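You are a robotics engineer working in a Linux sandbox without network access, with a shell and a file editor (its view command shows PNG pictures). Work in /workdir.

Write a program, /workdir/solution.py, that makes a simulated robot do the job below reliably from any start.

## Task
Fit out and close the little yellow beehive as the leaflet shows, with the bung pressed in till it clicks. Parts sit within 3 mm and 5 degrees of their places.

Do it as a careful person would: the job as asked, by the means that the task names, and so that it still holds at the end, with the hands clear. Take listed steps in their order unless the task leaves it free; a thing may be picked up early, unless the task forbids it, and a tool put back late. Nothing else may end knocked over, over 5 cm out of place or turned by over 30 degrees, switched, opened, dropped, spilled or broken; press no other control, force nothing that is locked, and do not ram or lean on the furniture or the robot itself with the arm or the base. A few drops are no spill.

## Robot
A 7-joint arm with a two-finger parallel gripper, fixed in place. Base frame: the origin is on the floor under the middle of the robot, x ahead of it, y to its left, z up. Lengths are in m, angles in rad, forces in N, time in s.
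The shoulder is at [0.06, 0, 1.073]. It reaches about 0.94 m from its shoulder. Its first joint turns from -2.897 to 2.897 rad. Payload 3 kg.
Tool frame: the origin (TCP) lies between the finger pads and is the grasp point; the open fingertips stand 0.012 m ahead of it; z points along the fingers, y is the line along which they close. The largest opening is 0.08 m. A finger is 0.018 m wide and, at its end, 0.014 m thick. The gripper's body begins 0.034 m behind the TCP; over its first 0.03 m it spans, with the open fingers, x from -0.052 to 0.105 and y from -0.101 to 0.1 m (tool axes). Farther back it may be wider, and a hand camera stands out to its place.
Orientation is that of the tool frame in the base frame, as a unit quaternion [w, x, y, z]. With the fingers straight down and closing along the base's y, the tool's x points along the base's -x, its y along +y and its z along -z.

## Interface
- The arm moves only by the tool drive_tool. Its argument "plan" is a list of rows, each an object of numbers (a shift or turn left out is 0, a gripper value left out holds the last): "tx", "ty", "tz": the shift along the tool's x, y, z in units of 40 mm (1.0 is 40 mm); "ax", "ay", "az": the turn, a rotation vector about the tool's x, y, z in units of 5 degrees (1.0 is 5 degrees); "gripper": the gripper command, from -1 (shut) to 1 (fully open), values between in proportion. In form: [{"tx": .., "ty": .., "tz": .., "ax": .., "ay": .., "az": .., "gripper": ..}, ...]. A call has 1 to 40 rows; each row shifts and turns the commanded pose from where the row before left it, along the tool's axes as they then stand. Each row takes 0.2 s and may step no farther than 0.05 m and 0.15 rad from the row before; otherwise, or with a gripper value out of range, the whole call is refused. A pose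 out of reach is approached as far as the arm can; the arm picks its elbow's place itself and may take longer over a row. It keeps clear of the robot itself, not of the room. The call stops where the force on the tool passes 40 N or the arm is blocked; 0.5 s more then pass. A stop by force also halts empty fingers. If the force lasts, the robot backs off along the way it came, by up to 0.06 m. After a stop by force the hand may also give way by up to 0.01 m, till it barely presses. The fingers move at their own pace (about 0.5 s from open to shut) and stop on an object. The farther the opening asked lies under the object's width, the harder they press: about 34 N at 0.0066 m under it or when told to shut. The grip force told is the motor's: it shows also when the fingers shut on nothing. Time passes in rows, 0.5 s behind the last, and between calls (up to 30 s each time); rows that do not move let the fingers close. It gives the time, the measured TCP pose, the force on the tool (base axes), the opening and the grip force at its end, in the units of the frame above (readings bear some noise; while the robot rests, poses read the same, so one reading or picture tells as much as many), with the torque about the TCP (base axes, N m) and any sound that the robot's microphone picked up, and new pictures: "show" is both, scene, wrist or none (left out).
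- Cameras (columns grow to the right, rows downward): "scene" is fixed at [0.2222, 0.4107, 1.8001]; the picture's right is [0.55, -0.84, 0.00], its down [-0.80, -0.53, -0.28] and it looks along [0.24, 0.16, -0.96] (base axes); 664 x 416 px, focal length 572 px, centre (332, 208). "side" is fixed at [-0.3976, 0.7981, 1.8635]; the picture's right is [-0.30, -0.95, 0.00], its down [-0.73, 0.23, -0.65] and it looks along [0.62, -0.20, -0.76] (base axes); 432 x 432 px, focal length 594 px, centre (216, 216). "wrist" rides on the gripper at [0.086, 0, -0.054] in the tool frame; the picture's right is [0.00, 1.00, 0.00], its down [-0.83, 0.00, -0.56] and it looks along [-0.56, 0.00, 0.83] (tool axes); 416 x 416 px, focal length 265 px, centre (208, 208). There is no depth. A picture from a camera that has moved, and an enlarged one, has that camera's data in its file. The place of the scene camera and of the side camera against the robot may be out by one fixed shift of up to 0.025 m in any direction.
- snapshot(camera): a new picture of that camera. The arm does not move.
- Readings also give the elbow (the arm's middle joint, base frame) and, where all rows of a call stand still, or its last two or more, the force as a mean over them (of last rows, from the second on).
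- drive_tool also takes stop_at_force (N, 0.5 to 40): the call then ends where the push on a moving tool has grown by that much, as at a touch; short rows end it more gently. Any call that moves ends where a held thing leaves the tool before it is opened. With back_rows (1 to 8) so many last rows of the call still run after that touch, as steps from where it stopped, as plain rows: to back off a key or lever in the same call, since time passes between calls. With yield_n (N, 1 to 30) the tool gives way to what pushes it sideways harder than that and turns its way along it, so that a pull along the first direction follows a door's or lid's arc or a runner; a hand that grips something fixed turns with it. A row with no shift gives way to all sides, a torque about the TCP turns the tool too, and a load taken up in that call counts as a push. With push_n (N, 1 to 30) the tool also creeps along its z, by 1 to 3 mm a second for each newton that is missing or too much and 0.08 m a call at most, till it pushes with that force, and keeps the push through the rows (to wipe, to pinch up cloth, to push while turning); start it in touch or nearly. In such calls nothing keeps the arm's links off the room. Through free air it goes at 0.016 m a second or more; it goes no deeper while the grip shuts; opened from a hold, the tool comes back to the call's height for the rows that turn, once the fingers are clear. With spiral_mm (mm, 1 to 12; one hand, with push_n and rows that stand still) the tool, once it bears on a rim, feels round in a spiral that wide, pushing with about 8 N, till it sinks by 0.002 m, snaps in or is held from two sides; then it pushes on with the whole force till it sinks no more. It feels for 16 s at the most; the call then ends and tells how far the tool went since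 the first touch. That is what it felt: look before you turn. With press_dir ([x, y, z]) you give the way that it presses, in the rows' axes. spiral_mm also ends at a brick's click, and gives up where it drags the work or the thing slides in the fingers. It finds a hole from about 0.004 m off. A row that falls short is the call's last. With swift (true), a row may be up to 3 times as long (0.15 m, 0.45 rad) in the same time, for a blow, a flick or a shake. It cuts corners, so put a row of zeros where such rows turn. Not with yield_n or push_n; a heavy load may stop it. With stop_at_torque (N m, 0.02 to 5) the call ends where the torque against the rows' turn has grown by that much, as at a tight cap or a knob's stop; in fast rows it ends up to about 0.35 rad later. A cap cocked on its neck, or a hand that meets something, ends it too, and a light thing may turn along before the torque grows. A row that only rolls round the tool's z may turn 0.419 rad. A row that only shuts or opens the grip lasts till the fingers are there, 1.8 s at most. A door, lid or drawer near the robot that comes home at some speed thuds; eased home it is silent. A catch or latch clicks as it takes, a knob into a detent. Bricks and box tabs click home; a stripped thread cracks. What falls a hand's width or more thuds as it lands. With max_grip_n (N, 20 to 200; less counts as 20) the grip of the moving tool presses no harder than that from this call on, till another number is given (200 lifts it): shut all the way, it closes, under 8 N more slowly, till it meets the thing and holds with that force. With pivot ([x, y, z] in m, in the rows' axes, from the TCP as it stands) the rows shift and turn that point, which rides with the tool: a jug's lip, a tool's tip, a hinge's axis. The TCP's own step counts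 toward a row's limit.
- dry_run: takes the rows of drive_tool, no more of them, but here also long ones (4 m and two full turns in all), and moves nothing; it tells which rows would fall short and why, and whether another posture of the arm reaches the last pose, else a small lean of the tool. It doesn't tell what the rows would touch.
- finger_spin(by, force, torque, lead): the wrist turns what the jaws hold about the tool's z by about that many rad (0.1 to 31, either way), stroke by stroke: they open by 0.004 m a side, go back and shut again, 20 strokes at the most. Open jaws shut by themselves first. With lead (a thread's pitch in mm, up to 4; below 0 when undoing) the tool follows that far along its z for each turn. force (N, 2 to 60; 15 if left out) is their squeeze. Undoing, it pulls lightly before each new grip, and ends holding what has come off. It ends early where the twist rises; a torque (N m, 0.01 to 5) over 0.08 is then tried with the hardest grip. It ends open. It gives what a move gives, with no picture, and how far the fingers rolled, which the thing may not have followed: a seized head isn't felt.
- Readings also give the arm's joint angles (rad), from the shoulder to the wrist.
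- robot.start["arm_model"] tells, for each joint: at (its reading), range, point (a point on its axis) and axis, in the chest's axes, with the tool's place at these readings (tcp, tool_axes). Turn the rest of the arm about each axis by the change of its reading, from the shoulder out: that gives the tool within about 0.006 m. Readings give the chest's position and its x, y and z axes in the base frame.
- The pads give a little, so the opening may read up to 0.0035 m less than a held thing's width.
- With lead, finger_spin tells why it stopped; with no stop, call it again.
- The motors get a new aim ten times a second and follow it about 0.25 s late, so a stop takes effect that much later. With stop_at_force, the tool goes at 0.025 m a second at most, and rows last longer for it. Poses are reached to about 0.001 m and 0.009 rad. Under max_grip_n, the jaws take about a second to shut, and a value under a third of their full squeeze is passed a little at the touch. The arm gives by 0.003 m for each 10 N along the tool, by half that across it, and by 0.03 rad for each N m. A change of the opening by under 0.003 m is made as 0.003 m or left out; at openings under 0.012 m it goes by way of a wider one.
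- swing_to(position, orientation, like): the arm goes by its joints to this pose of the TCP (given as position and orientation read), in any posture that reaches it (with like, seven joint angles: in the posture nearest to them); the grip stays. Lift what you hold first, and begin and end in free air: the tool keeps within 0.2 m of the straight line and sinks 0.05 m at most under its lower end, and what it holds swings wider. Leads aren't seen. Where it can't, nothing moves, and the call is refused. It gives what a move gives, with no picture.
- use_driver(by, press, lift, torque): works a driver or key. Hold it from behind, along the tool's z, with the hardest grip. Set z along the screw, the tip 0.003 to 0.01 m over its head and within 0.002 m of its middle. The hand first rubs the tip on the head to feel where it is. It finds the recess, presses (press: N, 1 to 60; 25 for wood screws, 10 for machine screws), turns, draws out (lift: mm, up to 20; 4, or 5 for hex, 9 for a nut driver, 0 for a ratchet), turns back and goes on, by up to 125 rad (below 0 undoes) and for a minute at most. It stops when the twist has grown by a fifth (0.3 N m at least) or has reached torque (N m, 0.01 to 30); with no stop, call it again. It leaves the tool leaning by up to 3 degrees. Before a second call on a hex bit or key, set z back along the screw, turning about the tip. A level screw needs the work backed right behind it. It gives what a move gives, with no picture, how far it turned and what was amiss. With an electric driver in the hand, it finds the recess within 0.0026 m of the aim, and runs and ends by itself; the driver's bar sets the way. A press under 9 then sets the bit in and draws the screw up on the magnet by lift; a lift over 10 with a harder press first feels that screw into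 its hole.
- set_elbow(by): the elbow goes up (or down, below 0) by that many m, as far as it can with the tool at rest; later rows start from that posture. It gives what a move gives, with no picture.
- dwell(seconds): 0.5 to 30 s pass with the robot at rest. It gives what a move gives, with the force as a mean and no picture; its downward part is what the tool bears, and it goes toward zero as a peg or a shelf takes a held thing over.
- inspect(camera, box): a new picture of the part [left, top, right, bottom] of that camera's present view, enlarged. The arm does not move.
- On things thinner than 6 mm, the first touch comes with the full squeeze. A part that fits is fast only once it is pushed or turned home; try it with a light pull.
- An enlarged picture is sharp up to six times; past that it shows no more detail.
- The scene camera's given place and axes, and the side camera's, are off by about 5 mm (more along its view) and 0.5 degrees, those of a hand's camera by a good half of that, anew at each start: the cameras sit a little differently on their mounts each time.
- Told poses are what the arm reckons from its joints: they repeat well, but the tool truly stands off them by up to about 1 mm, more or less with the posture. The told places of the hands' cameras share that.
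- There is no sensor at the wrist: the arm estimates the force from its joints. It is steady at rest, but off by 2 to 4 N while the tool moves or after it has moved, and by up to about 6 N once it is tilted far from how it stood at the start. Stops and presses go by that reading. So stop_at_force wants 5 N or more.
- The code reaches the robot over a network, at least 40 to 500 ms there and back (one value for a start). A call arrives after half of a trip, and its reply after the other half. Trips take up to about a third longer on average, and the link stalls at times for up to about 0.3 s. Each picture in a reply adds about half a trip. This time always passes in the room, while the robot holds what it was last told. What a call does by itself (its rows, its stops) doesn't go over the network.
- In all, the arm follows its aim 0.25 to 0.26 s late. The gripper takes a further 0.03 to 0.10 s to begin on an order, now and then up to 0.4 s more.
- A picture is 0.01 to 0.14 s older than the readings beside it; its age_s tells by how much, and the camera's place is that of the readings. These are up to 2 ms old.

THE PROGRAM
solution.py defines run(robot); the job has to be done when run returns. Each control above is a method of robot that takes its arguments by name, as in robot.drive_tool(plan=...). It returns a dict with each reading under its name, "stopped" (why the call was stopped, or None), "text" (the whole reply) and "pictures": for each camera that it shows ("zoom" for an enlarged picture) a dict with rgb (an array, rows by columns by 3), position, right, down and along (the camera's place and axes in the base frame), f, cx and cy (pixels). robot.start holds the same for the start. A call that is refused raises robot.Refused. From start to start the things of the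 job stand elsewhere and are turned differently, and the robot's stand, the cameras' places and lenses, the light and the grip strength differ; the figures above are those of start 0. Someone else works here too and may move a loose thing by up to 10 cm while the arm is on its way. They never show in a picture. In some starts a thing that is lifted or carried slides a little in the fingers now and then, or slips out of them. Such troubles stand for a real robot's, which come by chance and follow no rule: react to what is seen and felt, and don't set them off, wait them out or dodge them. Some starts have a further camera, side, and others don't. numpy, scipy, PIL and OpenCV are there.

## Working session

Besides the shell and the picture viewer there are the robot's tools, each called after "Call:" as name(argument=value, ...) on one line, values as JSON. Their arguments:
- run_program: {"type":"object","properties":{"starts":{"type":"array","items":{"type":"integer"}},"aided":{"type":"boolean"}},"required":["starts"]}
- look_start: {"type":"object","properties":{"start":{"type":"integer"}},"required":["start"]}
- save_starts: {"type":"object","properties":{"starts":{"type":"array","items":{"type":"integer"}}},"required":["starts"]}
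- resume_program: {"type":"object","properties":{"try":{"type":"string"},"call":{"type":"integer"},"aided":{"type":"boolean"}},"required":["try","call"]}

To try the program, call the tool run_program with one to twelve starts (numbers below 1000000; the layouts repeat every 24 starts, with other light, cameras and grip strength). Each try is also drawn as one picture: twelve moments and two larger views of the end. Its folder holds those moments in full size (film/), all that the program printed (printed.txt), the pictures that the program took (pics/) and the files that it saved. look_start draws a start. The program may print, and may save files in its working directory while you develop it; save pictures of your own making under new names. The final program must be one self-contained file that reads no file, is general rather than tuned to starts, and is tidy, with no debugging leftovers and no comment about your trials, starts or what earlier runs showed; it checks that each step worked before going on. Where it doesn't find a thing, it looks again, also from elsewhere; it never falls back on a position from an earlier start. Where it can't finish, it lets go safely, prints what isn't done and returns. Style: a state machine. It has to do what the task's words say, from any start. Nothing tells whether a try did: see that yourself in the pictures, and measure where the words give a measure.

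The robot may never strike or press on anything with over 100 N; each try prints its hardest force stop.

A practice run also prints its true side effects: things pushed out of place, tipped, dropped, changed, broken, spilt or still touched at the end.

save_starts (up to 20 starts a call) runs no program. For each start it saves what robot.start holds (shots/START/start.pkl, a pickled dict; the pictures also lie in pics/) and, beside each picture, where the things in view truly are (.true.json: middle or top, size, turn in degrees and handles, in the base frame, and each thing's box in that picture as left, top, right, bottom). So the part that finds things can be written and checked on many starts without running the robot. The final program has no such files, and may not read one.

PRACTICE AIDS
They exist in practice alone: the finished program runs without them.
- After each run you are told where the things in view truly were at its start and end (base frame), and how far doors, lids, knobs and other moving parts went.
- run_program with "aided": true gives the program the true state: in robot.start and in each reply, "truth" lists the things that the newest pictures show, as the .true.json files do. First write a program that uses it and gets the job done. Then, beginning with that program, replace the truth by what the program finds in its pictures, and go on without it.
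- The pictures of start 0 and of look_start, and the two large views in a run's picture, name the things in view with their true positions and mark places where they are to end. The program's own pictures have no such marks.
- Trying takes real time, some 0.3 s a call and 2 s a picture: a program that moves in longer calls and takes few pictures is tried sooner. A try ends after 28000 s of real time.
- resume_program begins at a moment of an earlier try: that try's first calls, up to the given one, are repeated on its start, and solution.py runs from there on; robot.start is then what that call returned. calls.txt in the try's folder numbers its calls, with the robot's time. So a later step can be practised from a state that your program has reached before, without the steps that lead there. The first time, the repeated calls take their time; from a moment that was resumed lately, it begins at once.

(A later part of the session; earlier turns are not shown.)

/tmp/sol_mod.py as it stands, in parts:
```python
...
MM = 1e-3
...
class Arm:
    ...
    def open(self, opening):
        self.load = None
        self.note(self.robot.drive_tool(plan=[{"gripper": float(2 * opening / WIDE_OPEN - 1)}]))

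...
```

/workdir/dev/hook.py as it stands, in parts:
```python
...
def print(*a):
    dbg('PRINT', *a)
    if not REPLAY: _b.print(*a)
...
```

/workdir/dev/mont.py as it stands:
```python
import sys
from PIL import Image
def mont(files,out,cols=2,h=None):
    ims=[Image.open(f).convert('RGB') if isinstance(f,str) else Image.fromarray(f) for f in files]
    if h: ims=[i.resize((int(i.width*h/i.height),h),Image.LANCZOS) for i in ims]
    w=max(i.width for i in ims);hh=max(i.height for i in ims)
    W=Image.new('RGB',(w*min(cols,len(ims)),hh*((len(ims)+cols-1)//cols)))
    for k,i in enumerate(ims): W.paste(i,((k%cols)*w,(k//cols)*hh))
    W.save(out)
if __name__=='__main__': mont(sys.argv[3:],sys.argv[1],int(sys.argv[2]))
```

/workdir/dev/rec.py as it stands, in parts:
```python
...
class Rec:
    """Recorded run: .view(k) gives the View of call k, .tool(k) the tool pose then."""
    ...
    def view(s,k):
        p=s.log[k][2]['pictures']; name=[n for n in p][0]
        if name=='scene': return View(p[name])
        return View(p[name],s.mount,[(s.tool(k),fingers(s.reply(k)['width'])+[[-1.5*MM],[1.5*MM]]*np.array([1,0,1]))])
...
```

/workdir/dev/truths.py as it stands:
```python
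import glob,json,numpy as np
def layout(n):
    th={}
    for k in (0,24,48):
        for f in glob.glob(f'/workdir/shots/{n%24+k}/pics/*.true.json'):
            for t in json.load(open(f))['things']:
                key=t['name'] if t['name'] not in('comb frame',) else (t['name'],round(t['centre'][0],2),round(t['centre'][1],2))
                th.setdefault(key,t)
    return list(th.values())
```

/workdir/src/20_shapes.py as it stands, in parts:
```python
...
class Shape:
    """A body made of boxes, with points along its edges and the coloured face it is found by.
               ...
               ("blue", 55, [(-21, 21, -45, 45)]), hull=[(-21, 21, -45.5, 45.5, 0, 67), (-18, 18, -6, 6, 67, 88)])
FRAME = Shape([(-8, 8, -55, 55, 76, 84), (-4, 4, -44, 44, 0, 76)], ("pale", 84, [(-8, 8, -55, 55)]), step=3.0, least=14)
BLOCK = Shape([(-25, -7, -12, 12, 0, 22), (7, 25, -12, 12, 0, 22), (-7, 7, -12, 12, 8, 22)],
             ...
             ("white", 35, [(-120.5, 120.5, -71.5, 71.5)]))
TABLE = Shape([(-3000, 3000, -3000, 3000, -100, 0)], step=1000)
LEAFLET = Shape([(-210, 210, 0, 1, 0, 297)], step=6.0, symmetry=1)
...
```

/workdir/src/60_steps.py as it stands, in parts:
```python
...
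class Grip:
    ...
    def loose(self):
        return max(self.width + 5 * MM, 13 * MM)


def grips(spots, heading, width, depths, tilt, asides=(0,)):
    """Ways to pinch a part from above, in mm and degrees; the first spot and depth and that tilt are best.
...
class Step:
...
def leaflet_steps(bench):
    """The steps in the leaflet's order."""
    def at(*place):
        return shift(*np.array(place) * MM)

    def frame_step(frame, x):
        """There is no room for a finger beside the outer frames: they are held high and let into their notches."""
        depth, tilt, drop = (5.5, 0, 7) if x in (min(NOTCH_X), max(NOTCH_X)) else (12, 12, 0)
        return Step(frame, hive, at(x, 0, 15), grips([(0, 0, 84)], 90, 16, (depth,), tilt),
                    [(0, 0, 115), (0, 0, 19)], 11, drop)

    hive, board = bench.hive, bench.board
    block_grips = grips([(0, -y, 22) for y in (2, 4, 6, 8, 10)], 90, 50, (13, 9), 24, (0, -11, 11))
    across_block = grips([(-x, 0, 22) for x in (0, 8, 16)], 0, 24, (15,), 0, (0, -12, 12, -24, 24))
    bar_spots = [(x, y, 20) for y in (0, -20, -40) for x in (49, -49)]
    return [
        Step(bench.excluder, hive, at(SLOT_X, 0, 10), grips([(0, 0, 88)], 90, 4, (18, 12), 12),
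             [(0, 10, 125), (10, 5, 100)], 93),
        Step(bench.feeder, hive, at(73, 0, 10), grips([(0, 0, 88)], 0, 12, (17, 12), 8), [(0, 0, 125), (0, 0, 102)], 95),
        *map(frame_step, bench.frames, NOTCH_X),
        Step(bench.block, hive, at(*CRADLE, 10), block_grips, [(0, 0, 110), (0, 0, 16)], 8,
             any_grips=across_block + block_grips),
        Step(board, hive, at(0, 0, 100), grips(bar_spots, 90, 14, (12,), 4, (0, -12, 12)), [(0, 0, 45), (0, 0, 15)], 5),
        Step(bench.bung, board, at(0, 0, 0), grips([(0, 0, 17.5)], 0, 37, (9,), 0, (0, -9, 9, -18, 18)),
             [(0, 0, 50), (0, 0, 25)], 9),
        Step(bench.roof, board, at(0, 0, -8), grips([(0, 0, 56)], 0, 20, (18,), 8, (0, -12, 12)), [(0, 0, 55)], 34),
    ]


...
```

```bash
cd /workdir && cat dev/hook.py dev/lg dev/rec.py dev/load.py dev/t_plan.py; ls runs/015_start0; dev/lg 015 | cut -c1-170
```

```text
import pickle as _pickle, builtins as _b
np.set_printoptions(precision=4, suppress=True, linewidth=200)
_run = run
TRUTH = []
REPLAY = False
_LOG = []
def dbg(*a):
    line = '[%d] ' % (len(REC.log) - 1) + ' '.join(('%.3f' % x) if isinstance(x, float) else str(x) for x in a)
    _LOG.append(line)
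    if REPLAY: _b.print(line)
def print(*a):
    dbg('PRINT', *a)
    if not REPLAY: _b.print(*a)
class _Rec:
    def __init__(s, robot):
        s._r = robot; s.start = robot.start; s.Refused = robot.Refused; s.log = [('start', {}, robot.start)]
        TRUTH[:] = robot.start.get('truth') or []
    def __getattr__(s, name):
        def call(**kw):
            r = getattr(s._r, name)(**kw); s.log.append((name, kw, r))
            if r.get('truth'): TRUTH[:] = r['truth']
            if r.get('stopped'): dbg('   STOP', r['stopped'][:90], r.get('position'), r.get('force'))
            for k in r:
                if 'sound' in k or 'hear' in k: dbg('   SOUND', k, r[k])
            return r
        return call
def run(robot):
    global REC
    REC = _Rec(robot)
    try: _run(REC)
    finally:
        if not REPLAY:
            open('log.txt', 'w').write('\n'.join(_LOG) + '\n')
            _pickle.dump(REC.log, open('rec.pkl', 'wb'))
#!/bin/bash
# lg RUN [from-pattern] : condensed log
grep -v "  at \|travel \|== LOC\|== CAR\|== REL\|== CHE\|== GRA\|== INS" /workdir/runs/$1*/log.txt | sed 's/the force on the tool changed by as much as was asked; the commanded po[a-z ]*//; s/  */ /g; s/-0\. /0 /g; s/ 0\. / 0 /g' | cut -c1-${W:-120} | sed -n "/${2:-.}/,\$p"
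from load import *
import re
class Rec:
    """Recorded run: .view(k) gives the View of call k, .tool(k) the tool pose then."""
    def __init__(s,d):
        if not d.startswith('/'): d=glob.glob('/workdir/runs/%s*'%d)[0]
        s.d=d; s.log=pickle.load(open(d+'/rec.pkl','rb')); s.txt=open(d+'/log.txt').read()
        m=re.findall(r'mount \[([^\]]*)\]',s.txt)
        s.mount=nudged(np.eye(4),np.eye(4),np.array(m[-1].split(),float)*MM_DEG) if m else np.eye(4)
    def reply(s,k):
        while 'position' not in s.log[k][2]: k-=1
        return s.log[k][2]
    def tool(s,k):
        r=s.reply(k); w,x,y,z=r['orientation']; return pose(Rotation.from_quat([x,y,z,w]).as_matrix(),r['position'])
    def view(s,k):
        p=s.log[k][2]['pictures']; name=[n for n in p][0]
        if name=='scene': return View(p[name])
        return View(p[name],s.mount,[(s.tool(k),fingers(s.reply(k)['width'])+[[-1.5*MM],[1.5*MM]]*np.array([1,0,1]))])
    def pics(s): return [k for k,c in enumerate(s.log) if c[0] in('snapshot','inspect')]
    def truth(s,k,name):
        while k>=0:
            t=[x for x in (s.log[k][2].get('truth') or []) if x['name']==name]
            if t: return t
            k-=1
import glob,sys
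_src='def dbg(*a):\n    if VERBOSE[0]: print(*[("%.3f"%x) if isinstance(x,float) else x for x in a])\nVERBOSE=[True]\n'+''.join(open(f).read() for f in sorted(glob.glob('/workdir/src/*.py')))
open('/tmp/sol_mod.py','w').write(_src)
sys.path.insert(0,'/tmp')
from sol_mod import *
from mont import mont
import pickle,json,time
np.set_printoptions(precision=4,suppress=True,linewidth=200)
def draw(view,items,k=1):
    im=np.clip(view.image,0,255).astype(np.uint8).copy()
    if k!=1: im=cv2.resize(im,None,fx=k,fy=k,interpolation=cv2.INTER_CUBIC)
    for it in items:
        o=Outline(it[0],it[1],view,it[2] if len(it)>2 else ())
        if not len(o.points): continue
        m,w=o.measure(0.8*MM)
        for u,mm,ww,sc in zip(o.pixels,m,w,o.scale):
            ok=ww>0.1 and abs(mm)<max(.6*MM*sc,.9)
            y,x=int(u[1]*k),int(u[0]*k); im[y:y+(k>1)+1,x:x+(k>1)+1]=(0,255,0) if ok else (255,0,255)
    return im
from data import *
class R: pass
LEAF={0:0,2:0,4:0,5:-45,7:0,9:0,11:0,25:0,27:85,30:-15,32:0,34:50}
VERBOSE[0]=False
def mk(n):
    r=R(); r.start=pickle.load(open(f'/workdir/shots/{n}/start.pkl','rb')); b=Bench(Arm(r)); T=truth(n)
    b.table.pose=T['mating hive body']
    for th,k in((b.hive,'mating hive body'),(b.rack,'frame holder'),(b.stand,'excluder holder'),(b.feeder,'bee feeder'),(b.block,'entrance block'),(b.board,'crown board'),(b.bung,'feed hole bung'),(b.roof,'hive roof')): b.put(th,T[k])
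    b.leaflet.pose=b.hive.pose@shift(LEAF[n]*MM,.142)@LEAFLET_LEAN
    c=np.vstack([t.shape.corners(inverse(b.table.pose)@t.pose) for t in b.loose]); b.extent=c.min(0),c.max(0)
    return b
if __name__=='__main__':
  for n in [int(a) for a in sys.argv[1:]] or sorted(RUNS):
    b=mk(n); out=[];t=time.time()
    for st in leaflet_steps(b):
      for k in range(3):
        p=plan_step(b,st)
        if p:
            out.append('%s %d%s(%.1f)'%(st.part.name.split()[-1][:4],round(np.arcsin(p.grip.tool[2,0])/DEG),' a%d'%(p.grip.aside*1000) if p.grip.aside else '',p.cost))
            if p.step is not st:
                out[-1]+=' STAGE w%d %s'%(p.grip.width*1000,np.round(p.step.seat[:2,3]/MM)); st.part.pose=p.step.goal; continue
        else: out.append(st.part.name+' NONE')
        break
      b.take(st.part); st.part.pose=st.goal; st.part.holder=st.base
    print(n,'|'.join(out),round(time.time()-t,1),flush=True)
calls.txt
film
film.png
log.txt
pics
printed.txt
rec.pkl
solution.py
[0] == FIND_HIVE queen excluder
[1] scene hive 0.936
[4] wrist hive 0.951
[4] == CALIBRATE queen excluder
[6] calib 0.952
[8] calib 0.989
[10] calib 0.953
[12] calib 0.972
[12] mount [-1.36 -0.16 -1.88 0.04 0.05 0.11] hive [0.4557 0.5976 0.7396] -45.039
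[12] == SURVEY queen excluder
[21] find frame holder True 0.846
[21] find roof True 0.853
[21] find crown board True 0.762
[21] find excluder holder True 0.884
[21] find feeder True 0.416
[21] find entrance block True 0.879
[21] find bung True 0.897
[21] == CHOOSE queen excluder
[21] plan 0.000 [0 -1.2 83.6] tilt 12 aside 0.000 
[25] follow excluder holder 1.000 [-0.2 0.2 -0.1 0 0 0 ] seen 0.946
[25] follow queen excluder 0.997 [ 0.8 0.2 0 0 2.3 0 ] seen 0.676
[27] follow excluder holder 1.000 [0 -0.2 -0.1 0 0 0 ] seen 0.839
[27] follow queen excluder 0.909 [ 0.6 0 0 0. -1.1 0 ] seen 0.588
[37] at grasp [ 0.57 -0.06 0.71 -0.04 0.37 -0.14] [0.1 1.5 1.3]
[38] shut 4.100 [-0.07 -0.47 0.08 0.01 0.26 -0.13] [-0.8 1.1 1.1]
[45] held0 0.900 [-0.1 -0.02 -0.45 0 -0.53 -0.01] seen 0.735
[45] follow hive body 0.959 [0. 0.3 0.3 0 0. 0.1] seen 0.705
[47] held0 0.940 [-0.06 0.02 -0.75 -0.02 -0.47 0.04] seen 0.735
[47] follow hive body 0.953 [ 0.1 -0.2 -0.2 0 0. -0.1] seen 0.543
[56] mouth [ 0.08 -0.39 92.91 -0.09 -0.09 -0.12]
[58] STOP stopped in row 7: [0.4885, 0.5643, 0.833] [-1.7, 0.9, 1.4]
[58] down [ 0.8 0.35 0.41 -0.23 -0.15 -0.13] [-1.7 0.9 1.4]
[63] follow hive body 0.958 [0 -0.1 0.2 -0.1 0 0 ] seen 0.774
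[63] check seat 0.441 [0 0.15 -0.01 0 -0.03 0.01] telling 0.459
[63] follow queen excluder 0.701 [ 1.5 -0.1 3.4 -0.6 0.3 -0.9] seen 1.000
[63] check [ 1.49 -0.13 3.38 -0.65 0.31 -0.91]
[63] == CHOOSE feeder
[63] plan 0.000 [-0.8 0 84.1] tilt 8 aside 0.000 
[67] follow feeder 0.979 [-1.7 -1.1 0.2 0 0 0. ] seen 0.959
[69] follow feeder 0.978 [ 0.1 0.2 0.1 0 0 0 ] seen 0.821
[75] at grasp [-0.22 -0.02 0.36 -0.09 0.07 -0.21] [-1.4 1.2 -0.4]
[76] shut 11.600 [-0.22 -0.02 0.36 -0.09 0.07 -0.21] [-1.3 1.2 -0.6]
[83] held0 0.907 [-0.07 -0.05 -0.52 0.16 -0.2 -0.04] seen 0.781
[83] follow hive body 1.000 [-0.2 0.2 -0.1 0 0 0. ] seen 0.169
[85] held0 0.883 [-0.24 0.17 -0.89 0.2 -0.58 -0.11] seen 0.781
[85] follow hive body 1.000 [ 0 -0.2 0.1 0 0 0 ] seen 0.179
[94] mouth [-0.8 -0.42 94.73 -0.2 0.23 0.33]
[96] STOP stopped in row 10: [0.5068, 0.5457, 0.8338] [-2.0, 0.5, 0.9]
[96] down [ 0.02 -0.89 0.73 -0.16 0.12 0.34] [-2. 0.5 0.9]
[101] follow hive body 0.967 [-0.1 0.4 -0.3 0.1 0 0. ] seen 0.923
[101] check seat 0.570 [ 0.29 0.06 -0.01 0 -0.05 0.15] telling 0.207
[101] follow feeder 0.749 [ 0.5 0.5 -1.6 0.9 -0.3 0.1] seen 0.944
[101] check [ 0.47 0.53 -1.58 0.87 -0.32 0.12]
[101] == CHOOSE comb frame 1
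[101] plan 0.198 [0 0.8 91.6] tilt -8 aside 0.000 
[104] follow frame holder 0.818 [ 0 0.3 0.1 0 0 0 ] seen 0.727
[104] follow comb frame 1 1.000 [0 0 0. 0 -0.1 0 ] seen 0.640
[106] follow frame holder 0.790 [-0.2 -0.2 0.3 0 0. -0.1] seen 0.469
[106] follow comb frame 1 0.984 [0 0 0 0 0 0.1] seen 0.620
[114] at grasp [ 0.13 -0.04 -0.55 0.15 0.17 0.05] [-0.9 0.5 -0.1]
[115] shut 14.800 [ 0.31 -0.17 -0.38 -0.31 0.09 0.23] [-1.5 1.4 -1.2]
[121] held0 0.969 [-0.07 0.06 -0.26 -0.02 -0.27 -0.03] seen 0.820
[121] follow hive body 0.978 [ 0.2 -0.3 0 0 0 0 ] seen 0.733
[123] held0 0.822 [ 0.13 0.02 -0.59 0.02 -0.66 -0.1 ] seen 0.820
[123] follow hive body 0.952 [ 0.2 0.3 0 0 0 0 ] seen 0.479
[130] mouth [ 0.19 -0.31 11.13 -0.06 -0.05 0.24]
[131] down [ 0.18 -0.31 6.03 -0.06 -0.05 0.24] [-0.9 2.3 -1.2]
[136] follow hive body 0.932 [-0.2 -0.3 0.1 0 0 0 ] seen 0.798
[136] check seat 1.000 [-0.59 -0.17 0.09 0.01 -0.01 0.03] telling 0.560
[136] follow comb frame 1 1.000 [-1.4 -0.1 0.4 0.1 0.7 0 ] seen 1.000
[136] check [-1.36 -0.14 0.44 0.08 0.68 0.01]
[136] == CHOOSE comb frame 2
[136] plan 1.271 [0 0.4 84.6] tilt -4 aside 0.000 
[139] follow frame holder 0.922 [ 0.6 0.1 -0.3 0 0 0 ] seen 0.889
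[139] follow comb frame 2 1.000 [0 0 0. 0 -0.1 0 ] seen 0.640
[141] follow frame holder 0.889 [0 -0.1 0.1 0 0 0 ] seen 0.588
[141] follow comb frame 2 1.000 [ 0 0. 0 0. 0 -0.] seen 0.640
[147] at grasp [-0.15 0.18 0.11 -0.23 0.04 0.1 ] [-0.8 1.2 0.8]
[148] shut 15.400 [ 0.01 -0.09 0 -0.23 0.04 0.1 ] [-0.7 0.8 1.3]
[155] held0 0.962 [ 0.57 0.36 -0.61 0 -0.15 0.04] seen 0.910
[155] follow hive body 0.954 [ 0.3 0.3 -0.2 0 0 0. ] seen 0.689
[157] held0 0.964 [ 0.61 0.02 -0.96 0.03 -0.02 0.02] seen 0.840
[157] follow hive body 0.967 [-0.2 -0.5 0.1 -0.1 0 0 ] seen 0.302
[162] mouth [-0.16 -0.5 11.24 -0.31 0.04 -0.17]
[163] STOP stopped in row 8: [0.4476, 0.6059, 0.8402] [-2.4, 0.3, 3.5]
[163] down [0 -0.06 1.84 -0.31 0.04 -0.17] [-2.4 0.3 3.5]
[166] held0 0.931 [ 0.82 0.43 -0.64 0.04 -0.09 0.03] seen 0.910
[166] follow hive body 0.947 [ 0.3 0.4 0 0.1 0 0 ] seen 0.684
[168] held0 1.000 [ 0.98 0.23 -1.03 0.06 0 0.01] seen 0.840
[168] follow hive body 0.967 [-0.2 0 0.1 0 0 -0.1] seen 0.300
[176] mouth [ 0.14 0.18 11.08 0.15 0 -0.13]
[177] STOP stopped in row 9: [0.4474, 0.6058, 0.8397] [-2.4, 0.5, 1.4]
[177] down [ 0.15 0.48 1.28 0.15 0 -0.13] [-2.4 0.5 1.4]
[182] follow hive body 0.907 [ 0.1 0.1 -0.1 0 0. 0 ] seen 0.738
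[182] check seat 1.000 [-0.6 -0.14 0.07 0 -0.06 -0.03] telling 0.566
[182] follow comb frame 2 0.935 [ 6.6 2.4 7.6 -0.1 -0.8 -0.1] seen 1.000
[182] check [ 6.6 2.35 7.59 -0.09 -0.84 -0.07]
[182] == CHOOSE comb frame 3
[182] plan 1.113 [0 0 84.] tilt 0 aside 0.000 
[185] follow frame holder 0.931 [ 0 0. -0.1 0 0 0 ] seen 0.878
[185] follow comb frame 3 1.000 [0 0 0. 0 -0.1 0 ] seen 0.640
[187] follow frame holder 0.865 [ 0 0.1 -0.1 0 0 0 ] seen 0.603
[187] follow comb frame 3 1.000 [ 0 0. 0 0. 0 -0.] seen 0.640
[197] at grasp [ 0.03 -0.6 0.33 -0.26 0.04 0.26] [-1.2 1.2 -0.3]
[198] shut 15.400 [ 0.03 -0.6 0.23 -0.26 0.04 0.26] [-1.2 1.2 -0.2]
[205] held0 1.000 [ 0.19 0.09 -1.12 0.04 -0.26 -0.08] seen 0.850
[205] follow hive body 0.973 [-0.1 -0.2 0.1 0 0 0 ] seen 0.592
[207] held0 0.996 [ 0.31 0.14 -1.35 0.07 -0.07 -0.06] seen 0.850
[207] follow hive body 0.989 [ 0.1 0 0.1 -0.1 0 0 ] seen 0.305
[212] mouth [ 0.09 0.2 11.51 0.03 0.02 0.09]
[213] STOP stopped in row 9: [0.4236, 0.6304, 0.8386] [-1.3, 0.3, 0.9]
[213] down [-0.39 0.72 1.11 0.03 0.02 0.09] [-1.3 0.3 0.9]
[218] follow hive body 0.890 [ 0.6 -0.1 -0.4 0.1 0 0 ] seen 0.598
[218] check seat 1.000 [-0.13 -0.41 0.02 0.02 0.05 -0.01] telling 0.565
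[218] follow comb frame 3 0.980 [ 1.6 0.7 3. 0.1 0.5 0 ] seen 1.000
[218] check [ 1.6 0.68 3.05 0.06 0.46 -0.05]
[218] == CHOOSE comb frame 4
[218] plan 2.392 [0 0 90.5] tilt 0 aside 0.000 
[221] follow frame holder 0.873 [-0.3 0 -0.3 0 0 0.1] seen 0.827
[221] follow comb frame 4 0.864 [0 0 0 0 0 0.] seen 0.640
[223] follow frame holder 0.862 [0 -0.1 0.5 0 0 0 ] seen 0.512
[223] follow comb frame 4 0.958 [ 0 0 0 0 0 -0.] seen 0.640
[233] at grasp [ 0.09 0.54 0.11 -0.16 -0.24 -0.04] [-0.2 -0.4 1.5]
[234] shut 14.800 [ 0.52 -0.49 0.1 -0.16 -0.24 -0.04] [-0.2 -0.8 2. ]
[240] held0 0.917 [0 0.35 -0.78 -0.06 0.12 0.09] seen 0.820
[240] follow hive body 0.867 [-0.2 0 -0.5 0 0 0.1] seen 0.684
[242] held0 0.921 [-0.05 0.63 -0.85 -0.11 0.2 0.08] seen 0.890
[242] follow hive body 0.883 [0 0.3 0.5 0 0 0 ] seen 0.446
[250] mouth [ 0.32 0.28 11.39 0.16 -0.09 0.08]
[251] down [ 0.65 0.15 7.89 0.07 -0.31 0.08] [-1.2 -1.9 3.2]
[256] follow hive body 0.891 [-0.1 -0.2 0.1 0.1 0 -0.1] seen 0.498
[256] check seat 0.990 [-0.48 -0.49 0.04 0.03 -0.03 0.13] telling 0.567
[256] follow comb frame 4 0.970 [-1.4 -0.5 0.3 0.1 0.7 0.1] seen 1.000
[256] check [-1.41 -0.46 0.25 0.11 0.66 0.13]
[256] == CHOOSE entrance block
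[256] plan 0.145 [0 -5.2 23.9] tilt 32 aside 0.000 
[260] follow entrance block 0.663 [0 0.2 0 0 0. 0.5] seen 1.000
[262] follow entrance block 0.653 [-0.2 0.5 0 0 0 0. ] seen 1.000
[268] at grasp [ 0.34 0.1 -0.16 0.19 -0.02 -0.23] [1.4 1.3 0.9]
[269] shut 49.300 [ 0.34 0.1 -0.16 0.19 -0.02 -0.23] [1.5 1.3 0.9]
[276] held0 0.652 [-0.88 0.11 0.32 -0.12 0.09 0.02] seen 0.714
[276] held1 0.799 [ -7.67 0 6.13 -0.09 -16.43 0.05]
[276] follow hive body 0.855 [ 0.5 0.2 0.1 0 0 0 ] seen 0.705
[278] held0 0.844 [ -7.11 0.01 6. -0.1 -16.35 0.05] seen 0.796
[278] held1 0.998 [-2.08 0 1.75 -0.07 -0.26 0.07]
[278] follow hive body 0.967 [-0.3 0.4 -0.1 0 0 0 ] seen 0.548
[280] held0 0.896 [-1.28 0.07 1.17 -0.04 0.49 0.04] seen 0.694
[280] follow hive body 0.951 [ 0.3 0 0 0 0 0. ] seen 0.608
[282] held0 0.118 [-1.04 0.06 1.57 -0.04 0.34 0.04] seen 0.714
[282] held1 0.800 [ -9.82 0.07 0.74 -0.25 -14.63 0.11]
[282] follow hive body 0.601 [-0.4 -0.4 -0.2 0 0 0.1] seen 0.090
[283] STOP stopped in row 6: [0.3795, 0.563, 0.7912] [-1.0, 1.0, -0.1]
[286] held0 0.023 [ -9.73 0.07 0.84 -0.26 -14.61 0.11] seen 0.765
[286] held1 0.970 [ -2.12 0.06 2.14 -0.21 -10.18 0.1 ]
[286] follow hive body 0.942 [0 1.7 0.2 0 0. -0.3] seen 0.508
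[288] held0 0.942 [ -3.39 0.05 2.83 -0.31 -11.35 0.13] seen 0.704
[288] follow hive body 0.944 [ 0.1 0 0.1 0 0 0 ] seen 0.585
[290] held0 0.691 [ -2.02 0.05 2.39 -0.48 -10.67 0.19] seen 0.694
[290] follow hive body 0.699 [-0.3 0.2 0 0 0 0 ] seen 0.105
[296] mouth [ 0.24 -0.23 7.97 -0.53 0.21 0.01]
[297] STOP stopped in row 7: [0.3811, 0.5646, 0.7749] [-0.8, 0.3, -0.2]
[297] down [ 0.03 -0.03 -1.73 -0.53 0.21 0.01] [-0.8 0.3 -0.2]
[304] follow hive body 0.925 [ 0.2 -0.3 0 0 0 0 ] seen 0.687
[304] check seat 0.488 [-0.2 0 0.01 0 -0.02 -0.01] telling 0.419
[304] follow entrance block 0.982 [-1.8 1.6 -3.3 0.3 0.5 0.2] seen 0.663
[304] check [-1.81 1.61 -3.27 0.26 0.5 0.2 ]
[304] == CHOOSE crown board
[304] plan 2.349 [ 49. -41.2 21.6] tilt 12 aside -0.012 
[308] follow crown board 0.908 [ 0.1 -0.2 0.2 0 0. 0 ] seen 0.978
[310] follow crown board 0.961 [-0.3 0.3 -0.1 0 0 0 ] seen 0.631
[318] at grasp [ 0.32 0.04 0.11 0.32 -0.6 -0.07] [-2.1 0.9 -0.7]
[319] shut 13.600 [ 0.72 0.4 -0.11 0.3 -0.6 0.08] [-1.4 1.6 0 ]
[325] held0 0.826 [-0.19 0.07 0.23 -0.26 0.39 0.05] seen 0.378
[325] held1 0.951 [-0.21 0.02 0.07 -0.42 0.48 0.04]
[325] follow hive body 0.000 [ 0 0. 0 0 0 -0.] seen 0.000
[327] held0 0.969 [-0.19 0.11 0.22 -0.35 0.78 0.14] seen 0.371
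[327] follow hive body 0.000 [ 0 0. 0 0 0 -0.] seen 0.000
[332] mouth [-0.34 0.21 5.07 -0.36 0.56 -0.18]
[333] STOP stopped in row 6: [0.4626, 0.5348, 0.8616] [-2.0, 0.0, 0.8]
[333] down [-0.33 0.51 0.33 -0.18 0.37 -0.31] [-2. 0 0.8]
[338] follow hive body 0.481 [-0.3 0.2 -0.2 0 0. 0 ] seen 0.082
[338] check seat 0.973 [-0.23 -0.01 0.16 -0.02 0.12 -0.18] telling 0.424
[338] follow crown board 0.973 [-0.1 0 0.4 -0.1 0 -0.2] seen 1.000
[338] check [-0.11 0 0.45 -0.1 0.04 -0.18]
[338] == CHOOSE bung
[338] plan 0.096 [ 0 0. 20.5] tilt 0 aside 0.000 
[341] follow bung 0.974 [ 0.3 -0.7 0.1 0 0 0 ] seen 1.000
[343] follow bung 0.901 [ 0.2 -0.1 -0.1 0 0 0 ] seen 1.000
[353] at grasp [-0.02 -0.29 0.38 -0.34 -0.69 0.34] [-0.8 0 0.7]
[354] shut 36.000 [-0.02 -0.29 0.48 -0.34 -0.69 0.34] [-0.8 -0.1 0.7]
[359] held0 0.821 [ 0.16 0.08 -0.63 -0.02 -1.06 0 ] seen 0.885
[359] follow crown board 0.962 [ 0.1 -0.2 0.4 0 0. -0.2] seen 0.593
[361] held0 0.903 [ 0.35 0.05 -0.34 0.03 -1.06 0 ] seen 0.872
[361] follow crown board 0.914 [-0.2 -0.1 0 0 0 0. ] seen 0.542
[370] mouth [-0.72 0.02 8.44 -0.53 0.3 0.17]
[371] STOP stopped in row 6: [0.4564, 0.5986, 0.8614] [-1.0, 1.1, 1.9]
[371] down [-0.56 -0.25 1.44 -0.53 0.3 0.17] [-1. 1.1 1.9]
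[371] == PRESS bung
[372] SOUND heard snap
[372] pressed -0.457 [-6.8 -7.1 23.8] clock: 718.4
position: [0.4566, 0.5989, 0.8595]
orientation: [0.004, 0.965, -0.261, 0.005]
force: [-6.8, -7.1, 23.8]
ft_torque: [-0.2, 0.09, -0.05]
width: 0.0362
gripper_force: 34.2
joint angles: [0.826, 0.789, 0.206, 1.464, -0.199, 0.916, -1.517]
elbow: [0.2379, 0.2178, 1.239]
joints allow a turn about the tool's z of: [4.014, -2.443]
chest position: [-0.0003, -0.0007, 1.073]
chest axes: [[1.0, 0.0, 0.0005], [0.0, 1.0, 0.0006], [-0.0005, -0.0006, 1.0]]
heard: snap
[377] follow crown board 0.984 [-0.6 -0.8 0 0 0 0 ] seen 0.726
[377] check seat 0.888 [-0.17 0.07 0.01 -0.01 -0.02 0 ] telling 0.405
[377] follow bung 0.905 [ 0.1 0 0.4 -0.5 -0.1 0 ] seen 1.000
[377] check [ 0.06 0.02 0.39 -0.52 -0.1 0 ]
[377] == CHOOSE roof
[377] plan 0.000 [-0.8 0 51.1] tilt 8 aside 0.000 
[380] follow roof 0.776 [ 0.9 0 -0.2 0 0 -0.1] seen 0.886
[382] follow roof 0.932 [ 2. -0.5 0.6 0 0. 0.1] seen 0.623
[388] at grasp [ 0.13 -0.04 -0.46 -0.86 -0.17 -0.14] [-0.4 0.9 0 ]
[389] shut 20.000 [0 -0.33 -0.48 -0.37 -0.14 0.26] [-1.1 -1.1 -0.2]
[395] held0 0.796 [ 0.92 0.05 0.23 0.01 -0.23 0.07] seen 0.431
[395] follow crown board 0.000 [ 0 0. 0 0 0 -0.] seen 0.000
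[404] mouth [ 0.15 0.14 33.99 -0.83 0.64 -0.13]
[405] down [-0.65 0.21 -1.51 -0.24 0.14 -0.19] [-0.9 0.1 2.6]
[410] follow crown board 0.000 [ 0 0. 0 0 0 -0.] seen 0.000
[410] check seat 0.395 [-0.38 -0.29 -0.07 -0.05 0.03 0.35] telling 0.532
[410] follow roof 0.889 [ 1. 1.9 -3.5 -0.4 0.1 -0.2] seen 1.000
[410] check [ 1. 1.86 -3.52 -0.4 0.06 -0.17]
[410] == CHOOSE 
[410] == FINISH 
```

View /workdir/start0/pics/000_scene.png

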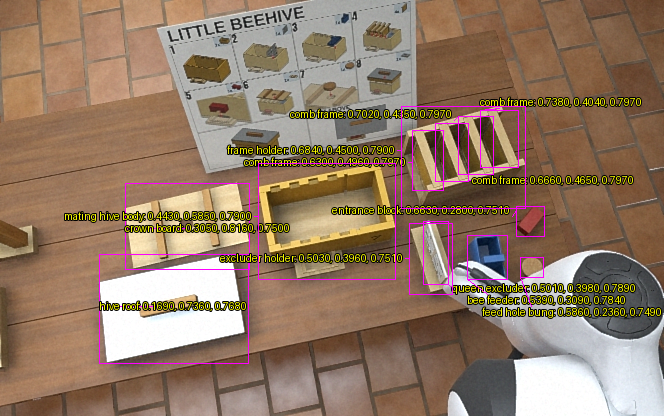

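```bash
cd /workdir/dev && cat data.py && python - <<'E'
from rec import *
r=Rec('015')
for k in (0,410):
    print(k,r.log[k][0])
    for t in r.log[k][2].get('truth') or []: print(t)
print([ (k,len(c[2].get('truth') or [])) for k,c in enumerate(r.log)][100:130])
E
tail -3 ../runs/015_start0/calls.txt; cat ../runs/015_start0/printed.txt | tail -5
```

```text
from load import *
from truths import layout
from PIL import Image
RUNS={int(d.split('start')[1]):d for d in glob.glob('/workdir/runs/00[89]_start*')}
def pic(f):
    p=json.load(open(f[:-4]+'.json')); p['rgb']=np.array(Image.open(f).convert('RGB')); return p
def views(n,mount=np.eye(4)):
    fs=sorted(glob.glob(RUNS[n]+'/pics/*.png'))
    lens=pose(np.array([[0,1,0],[-.829,0,-.56],[-.56,0,.829]]).T,(0.087,0,-0.0547))
    out=[View(pic(f),mount) for f in fs if ('wrist' in f or 'zoom' in f) and '000_' not in f]
    for v in out: v.cover=[(v.told@inverse(lens),fingers(0.08))]
    return out,[View(pic(f)) for f in fs if 'scene' in f]
HIVES={9:([0.549,0.337],-45),11:([0.479,0.549],-45)}
def truth(n):
    th={}
    for t in layout(n): th.setdefault(t['name'],t)
    if n%24 in HIVES: th['mating hive body']=dict(centre=HIVES[n%24][0],yaw=HIVES[n%24][1])
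    out={k:upright((*t['centre'][:2],0.74),t['yaw']*DEG) for k,t in th.items()}
    out['mating hive body']=out['mating hive body']@shift(y=0.018)
    fr=[t for t in layout(n) if t['name']=='comb frame']
    out.setdefault('frame holder',upright((*np.mean([t['centre'][:2] for t in fr],0),0.74),fr[0]['yaw']*DEG))
    out.setdefault('excluder holder',out['queen excluder'])
    return out
0 start
{'name': 'comb frame', 'centre': [0.63, 0.496, 0.797], 'size': [0.016, 0.11, 0.084], 'yaw': -40.0, 'tilt': 0, 'foot_top_z': [0.755, 0.839]}
{'name': 'comb frame', 'centre': [0.666, 0.465, 0.797], 'size': [0.016, 0.11, 0.084], 'yaw': -40.0, 'tilt': 0, 'foot_top_z': [0.755, 0.839]}
{'name': 'comb frame', 'centre': [0.702, 0.435, 0.797], 'size': [0.016, 0.11, 0.084], 'yaw': -40.0, 'tilt': 0, 'foot_top_z': [0.755, 0.839]}
{'name': 'comb frame', 'centre': [0.738, 0.404, 0.797], 'size': [0.016, 0.11, 0.084], 'yaw': -40.0, 'tilt': 0, 'foot_top_z': [0.755, 0.839]}
{'name': 'queen excluder', 'centre': [0.501, 0.398, 0.789], 'size': [0.004, 0.102, 0.088], 'yaw': -42.0, 'tilt': 3, 'foot_top_z': [0.745, 0.833]}
{'name': 'bee feeder', 'centre': [0.539, 0.309, 0.784], 'size': [0.042, 0.091, 0.088], 'yaw': -51.0, 'tilt': 0, 'foot_top_z': [0.74, 0.828]}
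{'name': 'entrance block', 'centre': [0.663, 0.28, 0.751], 'size': [0.05, 0.024, 0.022], 'yaw': 172.0, 'tilt': 0, 'foot_top_z': [0.74, 0.762]}
{'name': 'crown board', 'centre': [0.305, 0.816, 0.75], 'size': [0.218, 0.12, 0.02], 'yaw': -43.0, 'tilt': 0, 'foot_top_z': [0.74, 0.76]}
{'name': 'hive roof', 'centre': [0.169, 0.736, 0.768], 'size': [0.241, 0.143, 0.057], 'yaw': -44.0, 'tilt': 0, 'foot_top_z': [0.74, 0.797]}
{'name': 'feed hole bung', 'centre': [0.586, 0.236, 0.749], 'size': [0.038, 0.038, 0.018], 'yaw': -123.0, 'tilt': 0, 'foot_top_z': [0.74, 0.757]}
{'name': 'excluder holder', 'centre': [0.503, 0.396, 0.751], 'size': [0.048, 0.12, 0.022], 'yaw': -42.0, 'tilt': 0, 'foot_top_z': [0.74, 0.762]}
{'name': 'mating hive body', 'centre': [0.443, 0.585, 0.79], 'size': [0.218, 0.156, 0.1], 'yaw': -45.0, 'tilt': 0, 'foot_top_z': [0.74, 0.84]}
{'name': 'frame holder', 'centre': [0.684, 0.45, 0.79], 'size': [0.18, 0.12, 0.1], 'yaw': -40.0, 'tilt': 0, 'foot_top_z': [0.74, 0.84]}
410 inspect
{'name': 'comb frame', 'centre': [0.401, 0.655, 0.797], 'size': [0.016, 0.11, 0.084], 'yaw': -45.0, 'tilt': 0, 'foot_top_z': [0.755, 0.839]}
{'name': 'comb frame', 'centre': [0.425, 0.631, 0.797], 'size': [0.016, 0.11, 0.084], 'yaw': 135.0, 'tilt': 0, 'foot_top_z': [0.755, 0.839]}
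{'name': 'comb frame', 'centre': [0.45, 0.607, 0.797], 'size': [0.016, 0.11, 0.084], 'yaw': 135.0, 'tilt': 0, 'foot_top_z': [0.755, 0.839]}
{'name': 'comb frame', 'centre': [0.474, 0.583, 0.797], 'size': [0.016, 0.11, 0.084], 'yaw': -45.0, 'tilt': 0, 'foot_top_z': [0.755, 0.839]}
{'name': 'queen excluder', 'centre': [0.491, 0.565, 0.794], 'size': [0.004, 0.102, 0.088], 'yaw': 135.0, 'tilt': 0, 'foot_top_z': [0.75, 0.838]}
{'name': 'bee feeder', 'centre': [0.508, 0.546, 0.794], 'size': [0.042, 0.091, 0.088], 'yaw': 135.0, 'tilt': 0, 'foot_top_z': [0.75, 0.838]}
{'name': 'entrance block', 'centre': [0.384, 0.568, 0.761], 'size': [0.05, 0.024, 0.022], 'yaw': 135.0, 'tilt': 0, 'foot_top_z': [0.75, 0.772]}
{'name': 'crown board', 'centre': [0.456, 0.598, 0.85], 'size': [0.218, 0.12, 0.02], 'yaw': -45.0, 'tilt': 0, 'foot_top_z': [0.84, 0.86]}
{'name': 'hive roof', 'centre': [0.457, 0.597, 0.858], 'size': [0.241, 0.143, 0.057], 'yaw': -46.0, 'tilt': 0, 'foot_top_z': [0.83, 0.887]}
{'name': 'feed hole bung', 'centre': [0.456, 0.598, 0.849], 'size': [0.038, 0.038, 0.018], 'yaw': -153.0, 'tilt': 0, 'foot_top_z': [0.841, 0.858]}
{'name': 'mating hive body', 'centre': [0.445, 0.585, 0.79], 'size': [0.218, 0.156, 0.1], 'yaw': -45.0, 'tilt': 0, 'foot_top_z': [0.74, 0.84]}
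{'name': 'excluder holder', 'centre': [0.502, 0.397, 0.751], 'size': [0.048, 0.12, 0.022], 'yaw': -42.0, 'tilt': 0, 'foot_top_z': [0.74, 0.762]}
{'name': 'beehive leaflet', 'centre': [0.625, 0.766, 0.873], 'size': [0.42, 0.193, 0.265], 'yaw': -45.0, 'tilt': 0, 'foot_top_z': [0.74, 1.005]}
{'name': 'frame holder', 'centre': [0.684, 0.45, 0.79], 'size': [0.18, 0.12, 0.1], 'yaw': -40.0, 'tilt': 0, 'foot_top_z': [0.74, 0.84]}
[(100, 14), (101, 14), (102, 14), (103, 14), (104, 14), (105, 14), (106, 14), (107, 14), (108, 14), (109, 14), (110, 14), (111, 14), (112, 14), (113, 14), (114, 14), (115, 14), (116, 14), (117, 14), (118, 14), (119, 14), (120, 14), (121, 14), (122, 14), (123, 14), (124, 14), (125, 14), (126, 14), (127, 14), (128, 14), (129, 14)]
408 775.1 s drive_tool
409 781.5 s drive_tool
410 781.8 s inspect
```

```bash
cd /workdir/dev && cat > moved.py <<'E'
import sys,pickle,glob
d=glob.glob('/workdir/runs/%s*'%sys.argv[1])[0]
log=pickle.load(open(d+'/rec.pkl','rb'))
for name in sys.argv[2:]:
    last=None
    for k,c in enumerate(log):
        t=[(x['centre'],x['yaw'],x['tilt']) for x in (c[2].get('truth') or []) if name in x['name']]
        if t and t!=last: print(k,c[0],name,t); last=t
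E
python moved.py 015 mating 'crown' roof | cut -c1-110 | awk 'NR<8 || $1>330' | head -50
```

```text
0 start mating [([0.443, 0.585, 0.79], -45.0, 0)]
179 drive_tool mating [([0.444, 0.585, 0.79], -45.0, 0)]
215 drive_tool mating [([0.444, 0.584, 0.79], -45.0, 0)]
283 drive_tool mating [([0.445, 0.585, 0.79], -45.0, 0)]
0 start crown [([0.305, 0.816, 0.75], -43.0, 0)]
319 drive_tool crown [([0.297, 0.825, 0.75], -43.0, 0)]
320 drive_tool crown [([0.297, 0.825, 0.774], -43.0, 0)]
331 drive_tool crown [([0.457, 0.598, 0.856], -46.0, 1)]
332 drive_tool crown [([0.457, 0.598, 0.854], -46.0, 1)]
333 drive_tool crown [([0.457, 0.598, 0.85], -46.0, 0)]
334 drive_tool crown [([0.457, 0.599, 0.85], -46.0, 0)]
335 drive_tool crown [([0.457, 0.598, 0.85], -45.0, 0)]
371 drive_tool crown [([0.456, 0.599, 0.85], -45.0, 0)]
374 drive_tool crown [([0.456, 0.598, 0.85], -45.0, 0)]
389 drive_tool roof [([0.169, 0.736, 0.769], -45.0, 0)]
390 drive_tool roof [([0.169, 0.735, 0.793], -45.0, 0)]
391 drive_tool roof [([0.17, 0.736, 0.92], -45.0, 0)]
392 drive_tool roof [([0.459, 0.595, 0.917], -45.0, 1)]
393 drive_tool roof [([0.459, 0.595, 0.915], -45.0, 1)]
396 drive_tool roof [([0.459, 0.596, 0.9], -45.0, 1)]
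397 drive_tool roof [([0.458, 0.597, 0.899], -45.0, 1)]
398 drive_tool roof [([0.457, 0.596, 0.897], -45.0, 1)]
399 drive_tool roof [([0.457, 0.596, 0.895], -45.0, 1)]
400 drive_tool roof [([0.458, 0.597, 0.894], -45.0, 1)]
401 drive_tool roof [([0.457, 0.597, 0.894], -45.0, 1)]
402 drive_tool roof [([0.457, 0.596, 0.893], -45.0, 1)]
403 drive_tool roof [([0.457, 0.597, 0.894], -45.0, 1)]
404 drive_tool roof [([0.458, 0.597, 0.894], -45.0, 1)]
405 drive_tool roof [([0.457, 0.597, 0.859], -46.0, 0)]
406 drive_tool roof [([0.457, 0.597, 0.859], -46.0, 1)]
407 drive_tool roof [([0.457, 0.597, 0.858], -46.0, 0)]
```

```bash
cd /workdir && python - <<'E'
import re
def sub(f,a,b,n=1):
    s=open(f).read(); assert s.count(a)>=1,(f,a); open(f,'w').write(s.replace(a,b) if n==0 else s.replace(a,b,n))
f='src/20_shapes.py'
s=open(f).read()
i=s.index('FRAME = Shape'); j=s.index('TABLE = Shape')
s=s[:i]+'''FRAME = Shape([(-8.1, 8.1, -55, 55, 76, 84), (-4, 4, -44, 44, 0, 76)], ("pale", 84, [(-8, 8, -55, 55)]), least=14)
BLOCK = Shape([(-24.6, -7.2, -11.6, 11.6, 0, 22), (7.2, 24.6, -11.6, 11.6, 0, 22), (-7.2, 7.2, -11.6, 11.6, 9, 22)],
              ("red", 18, [(-25, 25, -12, 12)]), hull=[(-25, 25, -12, 12, 0, 22)], step=1.5)
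BOARD = Shape([(-109, 109, -60, 60, 0, 6), (-55.8, -42.4, -56, 56, 6, 20), (42.4, 55.8, -56, 56, 6, 20)],
              ("pale", 6, [(-109, 109, -60, 60)]), rings=[(13.5, 6.05)])
BUNG = Shape([], ("tan", 17, 18.5), rings=[(18.6, 17), (18.8, 6.3)], symmetry=24,
             hull=[(-18.5, 18.5, -9, 9, 0, 17.5), (-9, 9, -18.5, 18.5, 0, 17.5)],
             blind=[(-17, 17, -7, 7, 6.4, 16.9), (-7, 7, -17, 17, 6.4, 16.9), (-13, 13, -13, 13, 6.4, 16.9)])
ROOF = Shape([(-119.5, 119.5, -70.5, 70.5, 0, 36.5), (-49.2, 49.2, -9.8, 9.8, 36.5, 57)],
             ("white", 36, [(-120, 120, -71, 71)]), hull=[(-120.5, 120.5, -71.5, 71.5, 0, 37), (-50, 50, -10, 10, 37, 57)])
'''+s[j:]
open(f,'w').write(s)
f='src/60_steps.py'
sub(f,"at(0, 0, -8), grips([(0, 0, 56)]","at(0, 0, -10), grips([(0, 0, 57)]")
sub(f,"[(0, 0, 110), (0, 0, 16)], 8,","[(0, 0, 110)], 8,")
sub(f,"return max(self.width + 5 * MM, 13 * MM)","return max(self.width + 3.5 * MM, 13 * MM)")
E
cd dev && python - <<'E'
from rec import *
r=Rec('015')
ims=[]
for k in (63,101,304,410,276,282):
    v=r.view(k); ims.append(np.clip(v.image,0,255).astype(np.uint8))
mont(ims,3)
E
cat mont.py
```

```text
import sys
from PIL import Image
def mont(files,out,cols=2,h=None):
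    ims=[Image.open(f).convert('RGB') if isinstance(f,str) else Image.fromarray(f) for f in files]
    if h: ims=[i.resize((int(i.width*h/i.height),h),Image.LANCZOS) for i in ims]
    w=max(i.width for i in ims);hh=max(i.height for i in ims)
    W=Image.new('RGB',(w*min(cols,len(ims)),hh*((len(ims)+cols-1)//cols)))
    for k,i in enumerate(ims): W.paste(i,((k%cols)*w,(k//cols)*hh))
    W.save(out)
if __name__=='__main__': mont(sys.argv[3:],sys.argv[1],int(sys.argv[2]))Traceback (most recent call last):
    format = EXTENSION[ext]
             ~~~~~~~~~^^^^^
KeyError: ''

The above exception was the direct cause of the following exception:

Traceback (most recent call last):
  File "<stdin>", line 6, in <module>
  File "/workdir/dev/mont.py", line 9, in mont
    W.save(out)
    ~~~~~~^^^^^
ValueError: unknown file extension: 
```

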